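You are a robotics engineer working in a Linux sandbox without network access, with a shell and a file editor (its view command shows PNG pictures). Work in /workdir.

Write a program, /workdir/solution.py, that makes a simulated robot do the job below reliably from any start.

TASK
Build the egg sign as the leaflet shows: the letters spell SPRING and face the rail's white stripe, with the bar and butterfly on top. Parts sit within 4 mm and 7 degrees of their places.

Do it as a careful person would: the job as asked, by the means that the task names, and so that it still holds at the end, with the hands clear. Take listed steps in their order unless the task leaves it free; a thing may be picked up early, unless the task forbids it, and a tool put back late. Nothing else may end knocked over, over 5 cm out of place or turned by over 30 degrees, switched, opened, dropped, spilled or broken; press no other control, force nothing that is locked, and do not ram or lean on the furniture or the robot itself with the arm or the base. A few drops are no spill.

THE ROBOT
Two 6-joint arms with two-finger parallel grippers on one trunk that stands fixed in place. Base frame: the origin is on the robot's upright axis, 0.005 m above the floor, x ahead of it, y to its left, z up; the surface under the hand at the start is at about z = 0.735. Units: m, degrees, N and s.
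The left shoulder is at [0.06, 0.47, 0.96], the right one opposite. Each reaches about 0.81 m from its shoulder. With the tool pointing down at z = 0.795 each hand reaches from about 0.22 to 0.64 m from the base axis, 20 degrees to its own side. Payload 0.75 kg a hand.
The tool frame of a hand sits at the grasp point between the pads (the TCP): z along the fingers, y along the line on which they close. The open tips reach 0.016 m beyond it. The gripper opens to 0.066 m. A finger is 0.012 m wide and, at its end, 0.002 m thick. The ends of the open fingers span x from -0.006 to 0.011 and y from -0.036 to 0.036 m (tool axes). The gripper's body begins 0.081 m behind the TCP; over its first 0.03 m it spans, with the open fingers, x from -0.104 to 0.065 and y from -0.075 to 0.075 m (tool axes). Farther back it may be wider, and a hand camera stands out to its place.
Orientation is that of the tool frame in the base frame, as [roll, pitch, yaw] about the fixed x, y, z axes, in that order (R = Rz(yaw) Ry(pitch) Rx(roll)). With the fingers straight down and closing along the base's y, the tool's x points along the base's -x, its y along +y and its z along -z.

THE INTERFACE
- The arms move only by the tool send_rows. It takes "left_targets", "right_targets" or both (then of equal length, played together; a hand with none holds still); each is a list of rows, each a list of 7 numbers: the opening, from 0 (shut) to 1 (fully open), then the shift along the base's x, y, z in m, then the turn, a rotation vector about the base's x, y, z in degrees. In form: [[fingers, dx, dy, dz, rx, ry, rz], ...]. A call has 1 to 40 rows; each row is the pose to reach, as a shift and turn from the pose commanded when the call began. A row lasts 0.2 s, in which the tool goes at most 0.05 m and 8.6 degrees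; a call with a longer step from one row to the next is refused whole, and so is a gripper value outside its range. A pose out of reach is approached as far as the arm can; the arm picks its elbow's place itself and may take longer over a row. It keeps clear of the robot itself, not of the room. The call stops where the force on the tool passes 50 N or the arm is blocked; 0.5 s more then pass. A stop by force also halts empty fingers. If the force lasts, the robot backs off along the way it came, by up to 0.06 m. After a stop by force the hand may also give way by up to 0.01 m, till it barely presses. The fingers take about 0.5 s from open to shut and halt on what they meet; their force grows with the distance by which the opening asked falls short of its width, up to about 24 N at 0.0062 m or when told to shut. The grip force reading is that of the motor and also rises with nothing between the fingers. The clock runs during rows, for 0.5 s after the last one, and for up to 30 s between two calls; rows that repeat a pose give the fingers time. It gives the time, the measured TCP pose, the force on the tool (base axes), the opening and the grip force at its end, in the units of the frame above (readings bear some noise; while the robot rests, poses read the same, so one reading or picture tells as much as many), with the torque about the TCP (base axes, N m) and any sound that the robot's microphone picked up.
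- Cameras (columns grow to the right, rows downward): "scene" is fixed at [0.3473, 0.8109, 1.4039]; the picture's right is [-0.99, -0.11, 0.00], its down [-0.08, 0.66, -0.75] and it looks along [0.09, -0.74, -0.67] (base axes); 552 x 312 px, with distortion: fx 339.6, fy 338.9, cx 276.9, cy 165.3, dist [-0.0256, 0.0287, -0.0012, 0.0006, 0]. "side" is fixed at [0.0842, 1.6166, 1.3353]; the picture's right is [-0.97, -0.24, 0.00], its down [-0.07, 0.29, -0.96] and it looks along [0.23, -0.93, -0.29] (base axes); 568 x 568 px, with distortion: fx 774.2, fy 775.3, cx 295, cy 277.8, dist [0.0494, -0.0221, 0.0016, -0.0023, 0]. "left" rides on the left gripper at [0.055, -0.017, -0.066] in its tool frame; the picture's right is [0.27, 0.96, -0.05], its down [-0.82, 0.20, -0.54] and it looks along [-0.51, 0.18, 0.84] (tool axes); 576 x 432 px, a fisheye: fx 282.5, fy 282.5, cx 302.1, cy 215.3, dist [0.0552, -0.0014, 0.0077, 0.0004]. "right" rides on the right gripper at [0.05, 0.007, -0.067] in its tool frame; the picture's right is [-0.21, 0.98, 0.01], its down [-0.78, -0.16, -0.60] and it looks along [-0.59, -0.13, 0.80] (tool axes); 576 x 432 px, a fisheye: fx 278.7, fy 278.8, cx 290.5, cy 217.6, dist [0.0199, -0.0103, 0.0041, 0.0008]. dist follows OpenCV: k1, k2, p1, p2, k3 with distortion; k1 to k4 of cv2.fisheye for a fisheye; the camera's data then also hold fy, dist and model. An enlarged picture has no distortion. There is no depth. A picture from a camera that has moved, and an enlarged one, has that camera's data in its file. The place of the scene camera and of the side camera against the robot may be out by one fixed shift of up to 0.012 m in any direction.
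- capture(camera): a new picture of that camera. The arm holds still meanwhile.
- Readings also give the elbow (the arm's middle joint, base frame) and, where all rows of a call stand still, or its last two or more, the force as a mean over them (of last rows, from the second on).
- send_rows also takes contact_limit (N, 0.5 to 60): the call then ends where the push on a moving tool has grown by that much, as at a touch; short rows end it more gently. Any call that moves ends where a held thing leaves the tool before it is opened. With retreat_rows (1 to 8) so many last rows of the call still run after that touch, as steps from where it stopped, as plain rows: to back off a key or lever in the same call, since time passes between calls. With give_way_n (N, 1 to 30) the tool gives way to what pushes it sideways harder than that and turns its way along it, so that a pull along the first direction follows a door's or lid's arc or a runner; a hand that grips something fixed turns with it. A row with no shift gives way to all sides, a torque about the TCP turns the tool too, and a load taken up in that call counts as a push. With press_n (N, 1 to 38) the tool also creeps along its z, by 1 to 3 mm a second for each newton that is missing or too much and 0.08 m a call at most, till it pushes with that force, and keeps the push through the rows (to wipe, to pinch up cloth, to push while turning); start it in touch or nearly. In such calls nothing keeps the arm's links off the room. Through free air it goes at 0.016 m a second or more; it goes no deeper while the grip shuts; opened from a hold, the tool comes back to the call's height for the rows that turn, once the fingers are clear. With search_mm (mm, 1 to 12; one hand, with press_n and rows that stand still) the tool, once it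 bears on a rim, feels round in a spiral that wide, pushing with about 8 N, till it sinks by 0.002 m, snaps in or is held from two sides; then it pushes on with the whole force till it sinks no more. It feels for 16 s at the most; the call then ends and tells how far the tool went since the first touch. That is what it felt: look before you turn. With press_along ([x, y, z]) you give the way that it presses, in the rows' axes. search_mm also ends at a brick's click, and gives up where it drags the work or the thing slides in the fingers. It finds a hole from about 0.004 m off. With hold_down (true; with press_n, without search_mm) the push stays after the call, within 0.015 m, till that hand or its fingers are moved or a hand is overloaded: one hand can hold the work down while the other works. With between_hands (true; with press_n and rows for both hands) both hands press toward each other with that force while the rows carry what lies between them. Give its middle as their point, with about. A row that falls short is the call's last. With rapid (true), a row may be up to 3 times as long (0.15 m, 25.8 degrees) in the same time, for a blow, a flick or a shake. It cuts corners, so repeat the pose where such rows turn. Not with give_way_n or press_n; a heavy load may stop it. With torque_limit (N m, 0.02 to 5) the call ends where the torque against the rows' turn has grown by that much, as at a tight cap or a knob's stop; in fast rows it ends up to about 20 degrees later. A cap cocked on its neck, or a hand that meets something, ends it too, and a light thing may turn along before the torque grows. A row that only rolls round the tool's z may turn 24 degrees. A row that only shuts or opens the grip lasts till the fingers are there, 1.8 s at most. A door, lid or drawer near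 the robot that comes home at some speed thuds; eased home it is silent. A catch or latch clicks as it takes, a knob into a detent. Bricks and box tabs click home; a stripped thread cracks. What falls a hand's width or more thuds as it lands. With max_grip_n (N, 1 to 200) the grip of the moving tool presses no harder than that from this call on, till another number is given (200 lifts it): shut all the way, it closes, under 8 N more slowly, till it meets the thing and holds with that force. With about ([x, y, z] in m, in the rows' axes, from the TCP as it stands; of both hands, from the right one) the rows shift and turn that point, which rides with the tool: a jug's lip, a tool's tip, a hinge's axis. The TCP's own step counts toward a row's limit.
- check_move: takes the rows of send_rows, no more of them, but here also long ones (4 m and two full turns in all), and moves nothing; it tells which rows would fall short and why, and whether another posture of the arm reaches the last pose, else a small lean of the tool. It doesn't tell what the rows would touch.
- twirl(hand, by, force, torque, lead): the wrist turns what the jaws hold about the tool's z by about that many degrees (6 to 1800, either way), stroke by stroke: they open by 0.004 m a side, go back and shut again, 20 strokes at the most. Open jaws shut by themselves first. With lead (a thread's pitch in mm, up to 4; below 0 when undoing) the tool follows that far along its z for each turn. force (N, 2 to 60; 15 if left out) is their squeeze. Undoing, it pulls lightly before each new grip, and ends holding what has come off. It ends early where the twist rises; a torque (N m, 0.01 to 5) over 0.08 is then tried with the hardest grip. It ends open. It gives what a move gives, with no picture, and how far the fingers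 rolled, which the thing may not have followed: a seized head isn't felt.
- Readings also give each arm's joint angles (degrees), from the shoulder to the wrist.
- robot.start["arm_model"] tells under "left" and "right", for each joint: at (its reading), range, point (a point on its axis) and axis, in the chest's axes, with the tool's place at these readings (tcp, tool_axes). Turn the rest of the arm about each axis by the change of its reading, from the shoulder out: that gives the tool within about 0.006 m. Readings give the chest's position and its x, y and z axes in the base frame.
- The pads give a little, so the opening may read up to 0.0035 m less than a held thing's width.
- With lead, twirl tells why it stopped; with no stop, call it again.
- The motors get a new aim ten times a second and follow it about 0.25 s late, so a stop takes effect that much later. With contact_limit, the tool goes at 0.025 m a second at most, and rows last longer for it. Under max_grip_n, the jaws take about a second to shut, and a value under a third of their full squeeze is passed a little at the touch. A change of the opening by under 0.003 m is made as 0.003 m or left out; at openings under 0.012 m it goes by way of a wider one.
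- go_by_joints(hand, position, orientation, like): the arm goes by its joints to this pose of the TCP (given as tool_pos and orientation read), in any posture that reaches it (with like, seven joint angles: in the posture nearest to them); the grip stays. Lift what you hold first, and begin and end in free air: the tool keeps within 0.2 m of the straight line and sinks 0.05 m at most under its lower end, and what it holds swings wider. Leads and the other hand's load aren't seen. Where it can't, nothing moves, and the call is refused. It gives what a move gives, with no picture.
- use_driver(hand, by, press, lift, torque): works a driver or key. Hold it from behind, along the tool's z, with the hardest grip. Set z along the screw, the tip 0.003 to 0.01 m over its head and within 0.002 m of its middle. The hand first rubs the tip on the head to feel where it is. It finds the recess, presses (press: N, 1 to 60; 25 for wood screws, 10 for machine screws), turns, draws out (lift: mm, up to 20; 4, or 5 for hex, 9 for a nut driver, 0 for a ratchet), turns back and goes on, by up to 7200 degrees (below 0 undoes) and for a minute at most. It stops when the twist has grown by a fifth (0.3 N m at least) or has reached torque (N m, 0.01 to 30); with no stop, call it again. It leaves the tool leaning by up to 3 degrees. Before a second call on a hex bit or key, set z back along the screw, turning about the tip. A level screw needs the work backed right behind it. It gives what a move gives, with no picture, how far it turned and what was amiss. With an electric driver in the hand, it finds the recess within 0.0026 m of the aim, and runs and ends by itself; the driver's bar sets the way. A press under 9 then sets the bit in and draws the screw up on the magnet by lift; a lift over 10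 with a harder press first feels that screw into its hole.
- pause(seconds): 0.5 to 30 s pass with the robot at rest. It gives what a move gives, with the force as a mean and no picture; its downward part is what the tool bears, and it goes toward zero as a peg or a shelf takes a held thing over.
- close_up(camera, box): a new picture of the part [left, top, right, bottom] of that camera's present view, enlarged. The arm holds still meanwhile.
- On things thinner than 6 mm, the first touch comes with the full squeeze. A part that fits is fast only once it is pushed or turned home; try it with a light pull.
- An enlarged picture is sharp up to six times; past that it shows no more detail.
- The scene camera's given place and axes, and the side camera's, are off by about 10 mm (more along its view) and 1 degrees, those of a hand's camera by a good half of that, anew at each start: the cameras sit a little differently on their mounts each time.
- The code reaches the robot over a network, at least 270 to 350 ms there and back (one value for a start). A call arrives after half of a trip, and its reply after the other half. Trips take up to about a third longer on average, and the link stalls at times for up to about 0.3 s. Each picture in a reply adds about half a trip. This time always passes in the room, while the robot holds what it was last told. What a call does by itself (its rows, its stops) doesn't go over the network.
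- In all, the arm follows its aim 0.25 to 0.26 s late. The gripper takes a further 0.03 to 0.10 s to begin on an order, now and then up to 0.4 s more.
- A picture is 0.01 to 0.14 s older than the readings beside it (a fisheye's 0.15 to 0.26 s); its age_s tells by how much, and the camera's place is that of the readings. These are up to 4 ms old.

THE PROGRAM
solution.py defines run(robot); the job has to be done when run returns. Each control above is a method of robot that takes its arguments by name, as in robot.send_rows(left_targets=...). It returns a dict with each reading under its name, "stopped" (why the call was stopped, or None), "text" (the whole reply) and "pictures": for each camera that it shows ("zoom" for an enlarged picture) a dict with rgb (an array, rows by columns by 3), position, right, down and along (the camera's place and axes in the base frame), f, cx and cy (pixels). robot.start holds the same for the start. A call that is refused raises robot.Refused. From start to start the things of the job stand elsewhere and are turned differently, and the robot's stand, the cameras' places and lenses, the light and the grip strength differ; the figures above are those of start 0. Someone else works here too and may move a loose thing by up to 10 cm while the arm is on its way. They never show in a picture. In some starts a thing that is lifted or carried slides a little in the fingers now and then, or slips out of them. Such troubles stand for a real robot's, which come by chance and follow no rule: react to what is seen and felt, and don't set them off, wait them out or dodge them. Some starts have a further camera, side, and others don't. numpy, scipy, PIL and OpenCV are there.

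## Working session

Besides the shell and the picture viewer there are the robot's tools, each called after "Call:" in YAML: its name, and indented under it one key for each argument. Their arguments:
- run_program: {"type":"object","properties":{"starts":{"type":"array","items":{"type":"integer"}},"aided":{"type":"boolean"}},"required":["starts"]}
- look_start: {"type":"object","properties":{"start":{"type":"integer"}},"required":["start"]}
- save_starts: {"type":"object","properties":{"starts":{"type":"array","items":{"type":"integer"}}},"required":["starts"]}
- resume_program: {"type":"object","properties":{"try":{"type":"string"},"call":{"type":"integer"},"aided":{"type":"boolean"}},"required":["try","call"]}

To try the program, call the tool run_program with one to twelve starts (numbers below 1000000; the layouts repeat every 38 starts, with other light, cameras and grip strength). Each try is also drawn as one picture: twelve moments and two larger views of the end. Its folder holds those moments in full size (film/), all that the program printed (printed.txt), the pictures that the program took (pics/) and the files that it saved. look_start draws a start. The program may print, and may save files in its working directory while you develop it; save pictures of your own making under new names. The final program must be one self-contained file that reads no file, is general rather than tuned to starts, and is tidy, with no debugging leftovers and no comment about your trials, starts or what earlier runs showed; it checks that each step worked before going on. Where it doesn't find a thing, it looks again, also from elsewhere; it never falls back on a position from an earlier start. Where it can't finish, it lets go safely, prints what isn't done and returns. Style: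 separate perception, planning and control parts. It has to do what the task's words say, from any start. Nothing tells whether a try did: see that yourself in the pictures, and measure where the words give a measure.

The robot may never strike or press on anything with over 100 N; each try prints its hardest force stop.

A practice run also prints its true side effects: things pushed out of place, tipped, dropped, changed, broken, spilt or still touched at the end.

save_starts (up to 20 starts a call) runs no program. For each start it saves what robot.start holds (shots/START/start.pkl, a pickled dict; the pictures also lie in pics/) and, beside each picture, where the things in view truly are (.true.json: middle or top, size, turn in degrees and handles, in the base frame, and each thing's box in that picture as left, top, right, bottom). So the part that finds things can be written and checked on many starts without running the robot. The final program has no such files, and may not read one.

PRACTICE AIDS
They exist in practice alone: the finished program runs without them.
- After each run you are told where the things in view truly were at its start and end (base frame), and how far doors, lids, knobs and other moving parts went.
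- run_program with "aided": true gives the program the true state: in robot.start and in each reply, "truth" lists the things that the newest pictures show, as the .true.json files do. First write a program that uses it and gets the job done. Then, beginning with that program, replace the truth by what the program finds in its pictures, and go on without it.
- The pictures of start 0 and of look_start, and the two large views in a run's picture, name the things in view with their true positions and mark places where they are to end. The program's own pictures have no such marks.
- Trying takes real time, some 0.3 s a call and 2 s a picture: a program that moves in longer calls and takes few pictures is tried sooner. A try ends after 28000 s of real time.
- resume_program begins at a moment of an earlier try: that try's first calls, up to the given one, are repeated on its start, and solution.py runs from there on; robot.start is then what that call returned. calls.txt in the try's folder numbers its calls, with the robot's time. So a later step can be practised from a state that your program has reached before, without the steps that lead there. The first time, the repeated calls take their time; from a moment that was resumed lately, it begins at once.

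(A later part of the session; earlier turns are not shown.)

```bash
cd /workdir; ls; ls src dev runs | head -100; cat src/a_head.py src/b_shapes.py
```

```text
dev
pics
runs
shots
solution.py
src
start0
dev:
__pycache__
dv.py
m.png
m0.png
m1.png
mont.py
res8.pkl
t1.py
t2.py
t3.py
t4.py
tab.py
top.py
xl.py

runs:
002_start1
004_start0
005_start0
006_start0
008_start0
009_start1
009_start10
009_start26
009_start3
009_start33
010_start1

src:
a_head.py
b_shapes.py
c_control.py
d_fit.py
"""Builds the egg sign: six letter eggs and two spindles in the rail, then the bar and the butterfly.

The file has five parts:
  geometry    poses and the shapes of the kit and of the hand
  control     the arms: kinematics, friction compensation, moves
  perception  fits the shapes to the edges in the pictures, which also calibrates the arms
  planning    grasps, viewpoints and where to slide the work so that it can be reached
  task        the steps of the leaflet, each one checked by looking
Lengths are in metres and angles in radians.
"""
import itertools

import cv2
import numpy as np
from scipy import ndimage
from scipy.optimize import linear_sum_assignment
from scipy.spatial import ConvexHull
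from scipy.spatial.transform import Rotation

MM = 0.001
DEG = np.pi / 180
X, Y, Z = np.eye(3)


class Trouble(Exception):
    """A step did not work."""


# ====================================================================== geometry: poses

def pose(rotation=None, position=(0, 0, 0)):
    result = np.eye(4)
    if rotation is not None:
        result[:3, :3] = rotation
    result[:3, 3] = position
    return result


def shift(x=0.0, y=0.0, z=0.0):
    return pose(None, (x, y, z))


def turn(vector):
    return pose(cv2.Rodrigues(np.array(vector, float))[0])


def flat_pose(x, y, yaw, z=0.0):
    return shift(x, y, z) @ turn(Z * yaw)


def from_twist(twist):
    return pose(cv2.Rodrigues(np.array(twist[3:], float))[0], twist[:3])


def inverse(T):
    return np.linalg.inv(T)


def carry(T, points):
    return np.asarray(points, float) @ T[:3, :3].T + T[:3, 3]


def rotation_vector(R):
    return Rotation.from_matrix(R[..., :3, :3]).as_rotvec()


def difference(goal, now):
    """The shift and the turn, in the outer axes, that lead from one pose to the other."""
    return np.r_[goal[:3, 3] - now[:3, 3], rotation_vector(goal[:3, :3] @ now[:3, :3].T)]


def moved(T, step):
    return pose(turn(step[3:])[:3, :3] @ T[:3, :3], T[:3, 3] + step[:3])


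def between(start, end, fraction):
    return moved(start, difference(end, start) * fraction)


def yaw_of(T):
    return np.arctan2(T[1, 0], T[0, 0])


def wrap(angle):
    return (angle + np.pi) % (2 * np.pi) - np.pi


def norm(vectors):
    return np.linalg.norm(vectors, axis=-1)


def unit(vectors):
    vectors = np.asarray(vectors, float)
    return vectors / np.maximum(norm(vectors), 1e-12)[..., None]


class Numbers:
    """An array that perception may adjust."""

    def __init__(self, values):
        self.state = np.array(values, float)

    def step_from(self, state, step):
        self.state = state + step


class Frame:
    """A pose that perception may adjust. Its state is relative to the parent on which it rides."""

    def __init__(self, state=None, parent=None):
        self.state = np.eye(4) if state is None else state
        self.parent = parent

    @property
    def pose(self):
        return self.state if self.parent is None else self.parent.pose @ self.state

    @property
    def position(self):
        return self.pose[:3, 3]

    def put(self, T, parent=None):
        self.parent = parent
        self.state = T if parent is None else inverse(parent.pose) @ T

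    def step_from(self, state, step):
        self.state = state @ from_twist(step)


# ====================================================================== geometry: shapes
# The kit is drawn in millimetres at its nominal size; its true scale is measured at each start.
# An upright part has its origin in the middle of the shoulder on which it stands. The rail's
# stripe and an egg's letter lie toward -y.

WORD = 'SPRING'
RAIL_SIZE = np.array([340.0, 75.0, 26.0])
SLOT_XS = (np.arange(6) - 2.5) * 47.0
SLOT_SIZE = (17.2, 8.2)
HOLE_X = 155.0
HOLE_RADIUS = 4.6
STRIPE = (0.0, -31.0, 320.0, 4.0)
BAR_SIZE = np.array([336.0, 24.0, 14.0])
BAR_SLOT_SIZE = (12.0, 8.0)
SPINDLE_HEIGHT = 92.0
SPINDLE_TOP = 112.0
PLATE = 8.0
LETTER_BOARD_SIZE = (220.0, 270.0)
RIDGE_YS = (-70.0, 50.0)
RIDGE_SIZE = (220.0, 24.0, 25.0)
EGG_SEATS = [(x, y, RIDGE_SIZE[2]) for y in RIDGE_YS for x in (-74.0, 0.0, 74.0)]
SPINDLE_BOARD_SIZE = (140.0, 350.0)
BLOCK_WIDTH = 34.0
SPINDLE_SEATS = [(35.0, -110.0, 27.0), (35.0, -20.0, 27.0)]
BUTTERFLY_SEAT = (35.0, 80.0, 31.0)


def rectangle(x, y, length, width):
    return np.array([(-1, -1), (1, -1), (1, 1), (-1, 1)]) * (length / 2, width / 2) + (x, y)


def ellipse(x, y, a, b=None, slant=0.0, corners=20):
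    t = np.arange(corners) * 2 * np.pi / corners
    points = np.c_[a * np.cos(t), (b or a) * np.sin(t)]
    return points @ turn(Z * slant)[:2, :2].T + (x, y)


def level(outline, z):
    return np.insert(outline, 2, z, axis=1)


def upright(outline, y):
    return np.insert(outline, 1, y, axis=1)


def prism(outline, bottom, top):
    return np.r_[level(outline, bottom), level(outline, top)]


def slab(outline, thickness):
    return np.r_[upright(outline, -thickness / 2), upright(outline, thickness / 2)]


def box(xs, ys, zs):
    return np.array(list(itertools.product(xs, ys, zs)), float)


def tab(length, width, depth, chamfer=1.5):
    return np.r_[prism(rectangle(0, 0, length, width), chamfer - depth, 0),
                 level(rectangle(0, 0, length - 2 * chamfer, width - 2 * chamfer), -depth)]


class Shape:
    """Convex pieces, balls and marks, which together tell what edges a camera sees."""

    def __init__(self):
        self.pieces = []
        self.balls = []
        self.lines = []
        self._table = None

    def add_piece(self, corners, paint, foot=True, creases=False):
        """Without a paint the piece only hides things; without a foot its lowest edges are left out."""
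        corners = np.asarray(corners, float)
        hull = ConvexHull(corners)
        middle = (corners.min(0) + corners.max(0)) / 2
        self.pieces.append((np.unique(hull.equations.round(5), axis=0), middle,
                            norm(corners - middle).max(), corners[hull.vertices]))
        if paint is None:
            return
        for face, neighbours in enumerate(hull.neighbors):
            for opposite, other in enumerate(neighbours):
                first, second = hull.equations[[face, other], :3]
                a, b = corners[np.delete(hull.simplices[face], opposite)]
                at_foot = max(a[2], b[2]) < corners[:, 2].min() + 1e-6
                if other < face or first @ second > 0.99999 or (at_foot and not foot):
                    continue
                sharp = creases and first @ second < 0.3
                self.lines.append((a, b, first, second, unit(first + second), sharp, 0, paint))

    def add_ball(self, centre, radius, paint):
        self.balls.append((np.array(centre, float), radius, paint))

    def add_mark(self, outline, normal, ground, shade):
        """A hole (shade -1) or a light patch (shade +1) in a face whose paint is `ground`."""
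        for a, b in zip(outline, np.roll(outline, -1, axis=0)):
            inward = unit(outline.mean(0) - (a + b) / 2)
            self.lines.append((a, b, normal, normal, inward, True, shade, ground))

    @property
    def corners(self):
        return np.vstack([piece[3] for piece in self.pieces])

    def edges(self, eye, spacing):
        """Points on the edges that face the eye: place, direction, side away from the paint, shade, paint."""
        if self._table is None:
            self._table = [np.array(column) for column in zip(*self.lines)]
        a, b, first, second, away, sharp, shade, paint = self._table
        sight = unit(eye - (a + b) / 2)
        facing = np.c_[(sight * first).sum(1), (sight * second).sum(1)]
        shown = (facing.prod(1) < 0) | (sharp & (facing.min(1) > 0.15))
        angle = norm(unit(a - eye) - unit(b - eye))
        counts = np.diff(np.floor(np.r_[0, np.cumsum(shown * angle / spacing)] + 0.5)).astype(int)
        counts = np.where(counts > 12, 12 + (counts - 12) // 3, counts)
        line = np.repeat(np.arange(len(a)), counts)
        along = (np.arange(len(line)) - (np.cumsum(counts) - counts)[line] + 1) / (counts[line] + 1)
        found = [(a[line] + (b - a)[line] * along[:, None], unit(b - a)[line], away[line], shade[line], paint[line])]
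        for centre, radius, ball_paint in self.balls:
            distance = max(norm(eye - centre), 1.01 * radius)
            axis = unit(eye - centre)
            count = int(np.clip(2 * np.pi * radius / distance / spacing, 8, 40))
            t = np.arange(count)[:, None] * 2 * np.pi / count
            across = unit(np.cross(axis, Z + 0.01 * X))
            out = np.cos(t) * across + np.sin(t) * np.cross(axis, across)
            rim = centre + axis * radius ** 2 / distance + out * radius * np.sqrt(1 - (radius / distance) ** 2)
            found.append((rim, np.cross(axis, out), out, np.zeros(count, int), np.full(count, ball_paint)))
        return [np.concatenate(column) for column in zip(*found)]

    def hides(self, eye, points, margin):
        """Which points lie behind or in the shape, grown by the margin."""
        rays = points - eye
        lengths = np.maximum((rays ** 2).sum(1), 1e-12)

        def passes(centre, radius):
            nearest = np.clip(rays @ (centre - eye) / lengths, 0, 1)
            return norm(eye + rays * nearest[:, None] - centre) < radius + margin

        hidden = np.zeros(len(points), bool)
        for centre, radius, _ in self.balls:
            hidden |= passes(centre, radius)
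        for planes, middle, radius, _ in self.pieces:
            near = np.flatnonzero(passes(middle, radius) & ~hidden)
            if len(near):
                slope = rays[near] @ planes[:, :3].T
                slope[np.abs(slope) < 1e-12] = 1e-12
                meets = (margin - planes[:, 3] - planes[:, :3] @ eye) / slope
                enter = np.where(slope < 0, meets, 0).max(1)
                leave = np.where(slope > 0, meets, 1).min(1)
                hidden[near] = np.maximum(enter, 0) < np.minimum(leave, 1)
        return hidden

    def clearance(self, points):
        """About how far each point lies outside the shape."""
        gaps = [(points @ planes[:, :3].T + planes[:, 3]).max(-1) for planes, *_ in self.pieces]
        gaps += [norm(points - centre) - radius for centre, radius, _ in self.balls]
        return np.min(gaps, axis=0)


def rail_shape():
    shape = Shape()
    top = RAIL_SIZE[2]
    shape.add_piece(prism(rectangle(0, 0, *RAIL_SIZE[:2]), 0, top), 'brown', foot=False)
    for x in SLOT_XS:
        shape.add_mark(level(rectangle(x, 0, *SLOT_SIZE), top), Z, 'brown', -1)
    for x in (-HOLE_X, HOLE_X):
        shape.add_mark(level(ellipse(x, 0, HOLE_RADIUS), top), Z, 'brown', -1)
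    shape.add_mark(level(rectangle(*STRIPE), top), Z, 'brown', 1)
    return shape


def bar_shape():
    shape = Shape()
    half = BAR_SIZE[2] / 2
    shape.add_piece(prism(rectangle(0, 0, *BAR_SIZE[:2]), -half, half), 'brown')
    for side in (-1, 1):
        for outline in (ellipse(-HOLE_X, 0, HOLE_RADIUS), ellipse(HOLE_X, 0, HOLE_RADIUS),
                        rectangle(0, 0, *BAR_SLOT_SIZE)):
            shape.add_mark(level(outline, side * half), side * Z, 'brown', -1)
    return shape


def letter_board_shape():
    shape = Shape()
    shape.add_piece(prism(rectangle(0, 0, *LETTER_BOARD_SIZE), 0, PLATE), 'pine', foot=False)
    for y in RIDGE_YS:
        shape.add_piece(prism(rectangle(0, y, *RIDGE_SIZE[:2]), PLATE, RIDGE_SIZE[2]), 'pine', False, True)
    for x, y, z in EGG_SEATS:
        shape.add_mark(level(rectangle(x, y, *SLOT_SIZE), z), Z, 'pine', -1)
    return shape


def spindle_board_shape():
    shape = Shape()
    shape.add_piece(prism(rectangle(0, 0, *SPINDLE_BOARD_SIZE), 0, PLATE), 'pine', foot=False)
    for x, y, z in SPINDLE_SEATS + [BUTTERFLY_SEAT]:
        shape.add_piece(prism(rectangle(x, y, BLOCK_WIDTH, BLOCK_WIDTH), PLATE, z), 'pine', False, True)
        hole = ellipse(x, y, HOLE_RADIUS) if (x, y, z) in SPINDLE_SEATS else rectangle(x, y, *BAR_SLOT_SIZE)
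        shape.add_mark(level(hole, z), Z, 'pine', -1)
    return shape


def egg_shape(paint):
    shape = Shape()
    first = np.arcsin(-25 / 30)
    t = np.linspace(first, np.pi - first, 33)
    shape.add_piece(slab(np.c_[21 * np.cos(t) * (1 - 0.13 * np.sin(t)), 25 + 30 * np.sin(t)], 9), paint)
    shape.add_piece(tab(16, 7, 14), 'pine')
    return shape


def spindle_shape():
    shape = Shape()
    step = SPINDLE_HEIGHT / 6
    for bottom in (0, 5 * step):
        shape.add_piece(prism(ellipse(0, 0, 8), bottom, bottom + step), 'white')
    for bead in range(1, 5):
        shape.add_ball((0, 0, (bead + 0.5) * step), 8.2, 'white')
    peg, tip = ellipse(0, 0, 3.9, corners=16), ellipse(0, 0, 2.0, corners=16)
    shape.add_piece(np.r_[prism(peg, -14, 0), level(tip, -16)], 'pine')
    shape.add_piece(np.r_[prism(peg, SPINDLE_HEIGHT, SPINDLE_TOP - 2), level(tip, SPINDLE_TOP)], 'pine')
    return shape


def butterfly_shape():
    shape = Shape()
    for side in (-1, 1):
        shape.add_piece(slab(ellipse(side * 15.5, 31, 12, 15.5, -side * 25 * DEG, 28), 8), 'pink')
        shape.add_piece(slab(ellipse(side * 12.3, 12.5, 9.5), 8), 'pink')
        for face in (-1, 1):
            shape.add_mark(upright(ellipse(side * 17, 34, 4.5, 6), face * 4), face * Y, 'pink', 0)
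    shape.add_piece(slab(rectangle(0, 17, 14, 34), 8), 'pink')
    shape.add_piece(tab(10, 6, 10), 'pine')
    return shape


# The hand is drawn in its tool frame. A finger's sections are (z, least x, most x, inner y, outer y).
FINGER_END = [(16.0, -4.0, 7.0, 0.0, 2.0), (-20.0, -23.0, 13.5, 1.0, 17.5)]
FINGER_ROOT = [(-20.0, -23.0, 13.5, 1.0, 17.5), (-42.0, -31.0, 29.0, 1.5, 27.0), (-56.0, -31.0, 31.0, 1.5, 30.0),
               (-81.0, -24.0, 24.0, 1.5, 28.0)]


def finger_shape(side):
    shape = Shape()
    for sections, paint in ((FINGER_END, 'black'), (FINGER_ROOT, None)):
        corners = [box((x0, x1), (side * y0, side * y1), [z]) for z, x0, x1, y0, y1 in sections]
        shape.add_piece(np.vstack(corners), paint, foot=False)
    return shape


def palm_shape():
    shape = Shape()
    shape.add_piece(box((-30, 30), (-75, 75), (-125, -81)), None)
    shape.add_piece(box((-104, 65), (-25, 25), (-150, -81)), None)
    return shape


def camera_shape():
    shape = Shape()
    shape.add_piece(box((-11, 11), (-11, 11), (-24, -2)), None)
    return shape


TRUE_SIZE = Numbers([1.0])


class Body(Frame):
    def __init__(self, name, shape, scale=TRUE_SIZE, state=None, parent=None):
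        super().__init__(state, parent)
        self.name, self.shape, self.scale = name, shape, scale

    @property
    def mm(self):
        """The length of one millimetre of the drawing."""
        return self.scale.state[0] * MM

    @property
    def drawing(self):
        """Carries points of the drawing into the base frame."""
        return self.pose * [self.mm, self.mm, self.mm, 1]

    def point(self, x=0.0, y=0.0, z=0.0):
        return carry(self.drawing, (x, y, z))

    def clearance(self, points):
        return self.shape.clearance(carry(inverse(self.drawing), points)) * self.mm


class Seat:
    """A place on a body at which a part can stand."""

    def __init__(self, body, place):
        self.body, self.place = body, np.array(place, float)

    @property
    def pose(self):
        return self.body.pose @ shift(*(self.place * self.body.mm))
```

```bash
cd /workdir; cat src/c_control.py
```

```text
# ====================================================================== control

def about_y(angle):
    c, s, o = np.cos(angle), np.sin(angle), np.zeros_like(angle)
    return np.stack([c, o, s, o, o + 1, o, -s, o, c], -1).reshape(*np.shape(angle), 3, 3)


def about_z(angle):
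    c, s, o = np.cos(angle), np.sin(angle), np.zeros_like(angle)
    return np.stack([c, -s, o, s, c, o, o, o, o + 1], -1).reshape(*np.shape(angle), 3, 3)


def poses(rotations, positions):
    result = np.zeros(np.broadcast_shapes(rotations.shape[:-2], np.shape(positions)[:-1]) + (4, 4))
    result[..., :3, :3], result[..., :3, 3], result[..., 3, 3] = rotations, positions, 1
    return result


class Kinematics:
    """An arm with a ball wrist. Its angles: swing, shoulder, elbow, forearm roll, wrist bend, tool roll.
    All methods take whole arrays of angles or poses."""

    def __init__(self, model, chest):
        used = [0, 1, 3, 4, 5, 6]
        points = carry(chest, np.array(model['point'])[used])
        tool = chest @ pose(Rotation.from_matrix(np.transpose(model['tool_axes'])).as_matrix(), model['tcp'])
        self.shoulder = points[1]
        self.upper, self.fore = norm(points[2] - points[1]), norm(points[4] - points[2])
        self.hand = norm(tool[:3, 3] - points[4])
        angles = self.solve(tool)[0]
        signs = np.sign((self.axes(angles) * (np.array(model['axis'])[used] @ chest[:3, :3].T)).sum(1))
        travel = (np.array(model['range'])[used] - np.array(model['at'])[used, None]) * DEG
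        self.low, self.high = np.sort(angles[:, None] + signs[:, None] * travel, axis=1).T
        self.low[4] = 8 * DEG

    def axes(self, q):
        swing = about_z(q[0])
        forearm = swing @ about_y(q[1] + q[2]) @ about_z(q[3])
        return np.array([Z, swing[:, 1], swing[:, 1], forearm[:, 2], forearm[:, 1], (forearm @ about_y(q[4]))[:, 2]])

    def links(self, q):
        """The elbow's place, the wrist's place and the tool's pose."""
        swing = about_z(q[..., 0])
        forearm = swing @ about_y(q[..., 1] + q[..., 2])
        elbow = self.shoulder + self.upper * (swing @ about_y(q[..., 1]))[..., 2]
        wrist = elbow + self.fore * forearm[..., 2]
        tool = forearm @ about_z(q[..., 3]) @ about_y(q[..., 4]) @ about_z(q[..., 5])
        return elbow, wrist, poses(tool, wrist + self.hand * tool[..., 2])

    def tool(self, q):
        return self.links(q)[2]

    def wrist_offset(self, tool):
        return tool[..., :3, 3] - self.hand * tool[..., :3, 2] - self.shoulder

    def solve(self, tool):
        """The angles, and by how much the arm could still stretch."""
        wrist = self.wrist_offset(tool)
        span = norm(wrist)
        elbow = np.arccos(np.clip((span ** 2 - self.upper ** 2 - self.fore ** 2) / (2 * self.upper * self.fore), -1, 1))
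        shoulder = (np.arctan2(norm(wrist[..., :2]), wrist[..., 2])
                    - np.arctan2(self.fore * np.sin(elbow), self.upper + self.fore * np.cos(elbow)))
        swing = np.arctan2(wrist[..., 1], wrist[..., 0])
        rest = np.swapaxes(about_z(swing) @ about_y(shoulder + elbow), -1, -2) @ tool[..., :3, :3]
        angles = [swing, shoulder, elbow, np.arctan2(rest[..., 1, 2], rest[..., 0, 2]),
                  np.arccos(np.clip(rest[..., 2, 2], -1, 1)), np.arctan2(rest[..., 2, 1], -rest[..., 2, 0])]
        return np.stack(angles, -1), self.upper + self.fore - span


def tool_down(heading, lean=0.0, roll=0.0):
    """The camera looks toward the heading; with a lean the fingers point that way too."""
    return turn(Z * heading) @ turn(X * roll) @ turn(Y * (np.pi - lean))


FULL_OPENING = 66 * MM
FINGERS = {side: finger_shape(side) for side in (-1, 1)}
PALM = palm_shape()
CAMERA = camera_shape()


def camera_pose(picture):
    axes = np.array([picture['right'], picture['down'], picture['along']], float).T
    return pose(Rotation.from_matrix(axes).as_matrix(), picture['position'])


class Stance(Frame):
    """Where the tool truly is at one reading of the joints; its state takes up the reading's noise."""

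    def __init__(self, arm):
        super().__init__()
        self.arm, self.angles, self.opening = arm, arm.angles, arm.opening
        self.load = arm.load(self.angles)
        self.camera = Rider(arm.mount, self)
        self.fingers = [Body('finger', shape, state=shift(y=side * self.opening / 2), parent=self)
                        for side, shape in FINGERS.items()]
        self.bodies = self.fingers + [Body('palm', PALM, parent=self), Body('camera', CAMERA, parent=self.camera)]
        self._errors = None

    @property
    def pose(self):
        errors = self.arm.errors.state
        if errors is not self._errors:
            self._errors = errors
            self._tool = self.arm.kinematics.tool(self.angles + errors[:6] + errors[6:] * self.load)
        return self._tool @ self.state


class Rider(Frame):
    """A shared frame, such as a camera's mount, riding on one stance."""

    def __init__(self, frame, parent):
        super().__init__(None, parent)
        self.frame = frame

    @property
    def pose(self):
        return self.parent.pose @ self.frame.state


class Arm:
    """Moves one arm. Goals are true poses: `errors` holds each joint's offset and sag against its reading,
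    which perception estimates. Each joint sticks within a band round its command; the band's two ends are
    learnt from the moves and added to the commands."""

    STICKING = np.array([0.35, 0.75, 0.25, 0.2, 0.15, 0.3]) * DEG
    SCATTER = np.array([0.07, 0.12, 0.10, 0.12, 0.15, 0.13]) * DEG

    def __init__(self, robot, side):
        start = robot.start
        self.robot, self.side = robot, side
        self.sign = 1 if side == 'left' else -1
        chest = pose(np.transpose(start['chest axes']), start['chest position'])
        self.kinematics = Kinematics(start['arm_model'][side], chest)
        self.errors = Numbers(np.zeros(12))
        self.mount = Frame(inverse(self.read_pose(start)) @ camera_pose(start['pictures'][side]))
        self.tool = Frame()
        self.angles = self.opening = None
        self.take_reading(start)
        self.command = self.angles
        self.fingers = min(self.opening / FULL_OPENING, 1.0)
        self.lag = np.array([self.STICKING, -self.STICKING])
        self.heading = np.zeros(6)
        self.other = None
        self.held = None

    # ---- readings

    def read_pose(self, reply):
        rotation = Rotation.from_euler('xyz', reply[self.side + '_orientation'], degrees=True)
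        return pose(rotation.as_matrix(), reply[self.side + '_tool_pos'])

    def take_reading(self, reply):
        self.angles = self.kinematics.solve(self.read_pose(reply))[0]
        self.opening = reply[self.side + '_opening']
        self.tool.parent = Stance(self)

    @property
    def stance(self):
        return self.tool.parent

    def load(self, q):
        """The pull of gravity on each joint, as a share of its greatest."""
        elbow, wrist, tool = self.kinematics.links(q)
        origins = np.array([wrist, self.kinematics.shoulder, elbow, wrist, wrist, wrist])
        moments = -np.cross(self.kinematics.axes(q), wrist + 0.08 * tool[:3, 2] - origins)[:, 2]
        return moments / [1, 0.6, 0.38, 0.08, 0.08, 1]

    def true_angles(self):
        return self.angles + self.errors.state[:6] + self.errors.state[6:] * self.stance.load

    def as_read(self, true):
        read = true - self.errors.state[:6]
        return read - self.errors.state[6:] * self.load(read)

    def spare_reach(self, tool):
        """How much farther the arm could stretch at these true poses; negative where they can't be had."""
        q, spare = self.kinematics.solve(tool)
        q = q - self.errors.state[:6]
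        inside = ((q > self.kinematics.low + 3 * DEG) & (q < self.kinematics.high - 3 * DEG)).all(-1)
        return np.where(inside | (spare < 2 * MM), spare - 2 * MM, -1.0)

    # ---- rows

    def send(self, commands, fingers=None):
        """Plays joint commands, one to a row."""
        self.fingers = self.fingers if fingers is None else float(np.clip(fingers, 0, 1))
        commands = np.clip(commands, np.maximum(self.kinematics.low, [-9, -9, 6 * DEG, -9, -9, -9]),
                           self.kinematics.high - 0.5 * DEG)
        while len(commands):
            origin = self.kinematics.tool(self.command)
            steps = np.array([difference(T, origin) for T in self.kinematics.tool(commands[:40])])
            count = int(np.argmax(np.r_[norm(steps[:, 3:]) > 140 * DEG, True]))
            rows = np.c_[np.full(count, self.fingers), steps[:count, :3], steps[:count, 3:] / DEG]
            reply = self.robot.send_rows(**{self.side + '_targets': rows.tolist()})
            self.command, commands = commands[count - 1], commands[count:]
            self.take_reading(reply)
            self.other.take_reading(reply)
            if reply['stopped'] or np.abs(self.command - self.angles).max() > 12 * DEG:
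                self.command = self.angles
                raise Trouble('the %s arm was stopped: %s' % (self.side, reply['stopped'] or 'it fell short'))

    def follow(self, path, learn=0.0):
        """Leads the joints' readings along a path, with the sticking made up for."""
        commands, farthest = [], self.angles
        heading, lag = np.zeros(6), self.angles - self.command
        for q in path:
            turns = (np.abs(q - farthest) > 0.03 * DEG) & (np.sign(q - farthest) != heading)
            heading = np.where(turns, np.sign(q - farthest), heading)
            farthest = np.where((q - farthest) * heading > 0, q, farthest)
            lag = np.select([heading < 0, heading > 0], self.lag, lag)
            commands.append(q - lag)
        self.send(np.array(commands))
        surprise = learn * np.where(heading == 0, 0, self.angles - path[-1])
        self.lag += np.where([heading < 0, heading > 0], surprise, 0.8 * surprise)
        width = np.clip((self.lag[0] - self.lag[1]) / 2, 0.4 * self.STICKING, 1.7 * self.STICKING)
        self.lag = self.lag.mean(0) + [width, -width]
        self.heading = np.where(heading == 0, self.heading, heading)

    def glide(self, waypoints, speed=1.0, learn=0.4):
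        """Goes through waypoints, given as true joint angles, easing in and out."""
        points = np.array([self.angles] + [self.as_read(q) for q in waypoints])
        tools = self.kinematics.tool(points)
        steps = np.array([difference(b, a) for a, b in zip(tools, tools[1:])])
        work = np.max([norm(steps[:, :3]) / (0.035 * speed), norm(steps[:, 3:]) / (7 * DEG * min(2 * speed, 1)),
                       np.abs(np.diff(points, axis=0)).max(1) / (9 * DEG)], axis=0)
        work = np.r_[0, np.cumsum(work + 1e-6)]
        ramp = int(np.clip(2 + 1.5 * np.sqrt(work[-1]), 2, 5))
        count = int(np.ceil(work[-1])) + ramp
        pace = np.minimum(np.minimum(np.arange(1, count + 1) / 3, (np.arange(count, 0, -1) / (ramp + 1)) ** 1.5), 1)
        while pace.sum() < work[-1]:
            pace = np.insert(pace, pace.argmax(), 1)
        done = np.cumsum(pace) / pace.sum() * work[-1]
        self.follow(np.array([np.interp(done, work, column) for column in points.T]).T, learn)

    # ---- moves of the tool

    def joint_path(self, tools):
        q, spare = self.kinematics.solve(np.array(tools))
        if spare.min() < 0 or np.abs(np.diff(np.r_[[self.true_angles()], q], axis=0)).max() > 60 * DEG:
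            raise Trouble('the %s arm cannot reach there' % self.side)
        return q

    def move_straight(self, *goals, speed=0.3, learn=0.5):
        tools = [self.tool.pose]
        for goal in goals:
            start = tools[-1]
            step = difference(goal, start)
            count = int(max(norm(step[:3]) / (8 * MM), norm(step[3:]) / (4 * DEG))) + 1
            tools += [between(start, goal, k / count) for k in range(1, count + 1)]
        self.glide(self.joint_path(tools[1:]), speed, learn)

    def miss(self, goal, point):
        """How far a point of the tool frame and the tool's turn are from where the goal has them."""
        return np.r_[carry(goal, point) - carry(self.tool.pose, point), difference(goal, self.tool.pose)[3:]]

    def trim(self, goal, point, weights):
        """One small step toward the goal, by just those joints whose move gains more than their scatter costs."""
        q = self.true_angles()
        elbow, wrist, tool = self.kinematics.links(q)
        axes = self.kinematics.axes(q)
        origins = np.array([self.kinematics.shoulder] * 2 + [elbow] + [wrist] * 3)
        effect = np.c_[np.cross(axes, carry(tool, point) - origins), axes].T * weights[:, None]
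        miss = self.miss(goal, point) * weights
        options = []
        for used in itertools.product((0, 1), repeat=6):
            some = effect * used
            step = np.linalg.solve(some.T @ some + np.eye(6) / (4 * DEG) ** 2, some.T @ miss)
            scatter = self.SCATTER * np.where(np.sign(step) == self.heading, 0.7, 1.1)
            options.append((norm(miss - effect @ step) ** 2 + ((some * scatter) ** 2).sum(), step))
        step = min(options[1:], key=lambda option: option[0])[1]
        self.follow([self.angles + step * share for share in (0.3, 0.7, 0.93, 1)], learn=0.6)

    def settle(self, goal, point=(0, 0, 0), mm=(1, 1, 1.5), degrees=1.0, tries=6):
        """Trims until the point is within about these tolerances. Tells whether it is."""
        weights = 1 / np.r_[np.ones(3) * mm * MM, np.ones(3) * degrees * DEG]
        for _ in range(tries):
            if np.abs(self.miss(goal, point) * weights).max() < 1:
                return True
            self.trim(goal, point, weights)
        return np.abs(self.miss(goal, point) * weights).max() < 1

    def relax(self):
        """Takes the push out of the arm where it stands."""
        rest = self.angles - np.clip(self.angles - self.command, *(0.7 * self.lag + 0.3 * self.lag[::-1])[::-1])
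        self.send(np.linspace(self.command, rest, 3)[1:])

    def set_fingers(self, opening):
        self.send(np.array([self.command] * 3), opening / FULL_OPENING)
```

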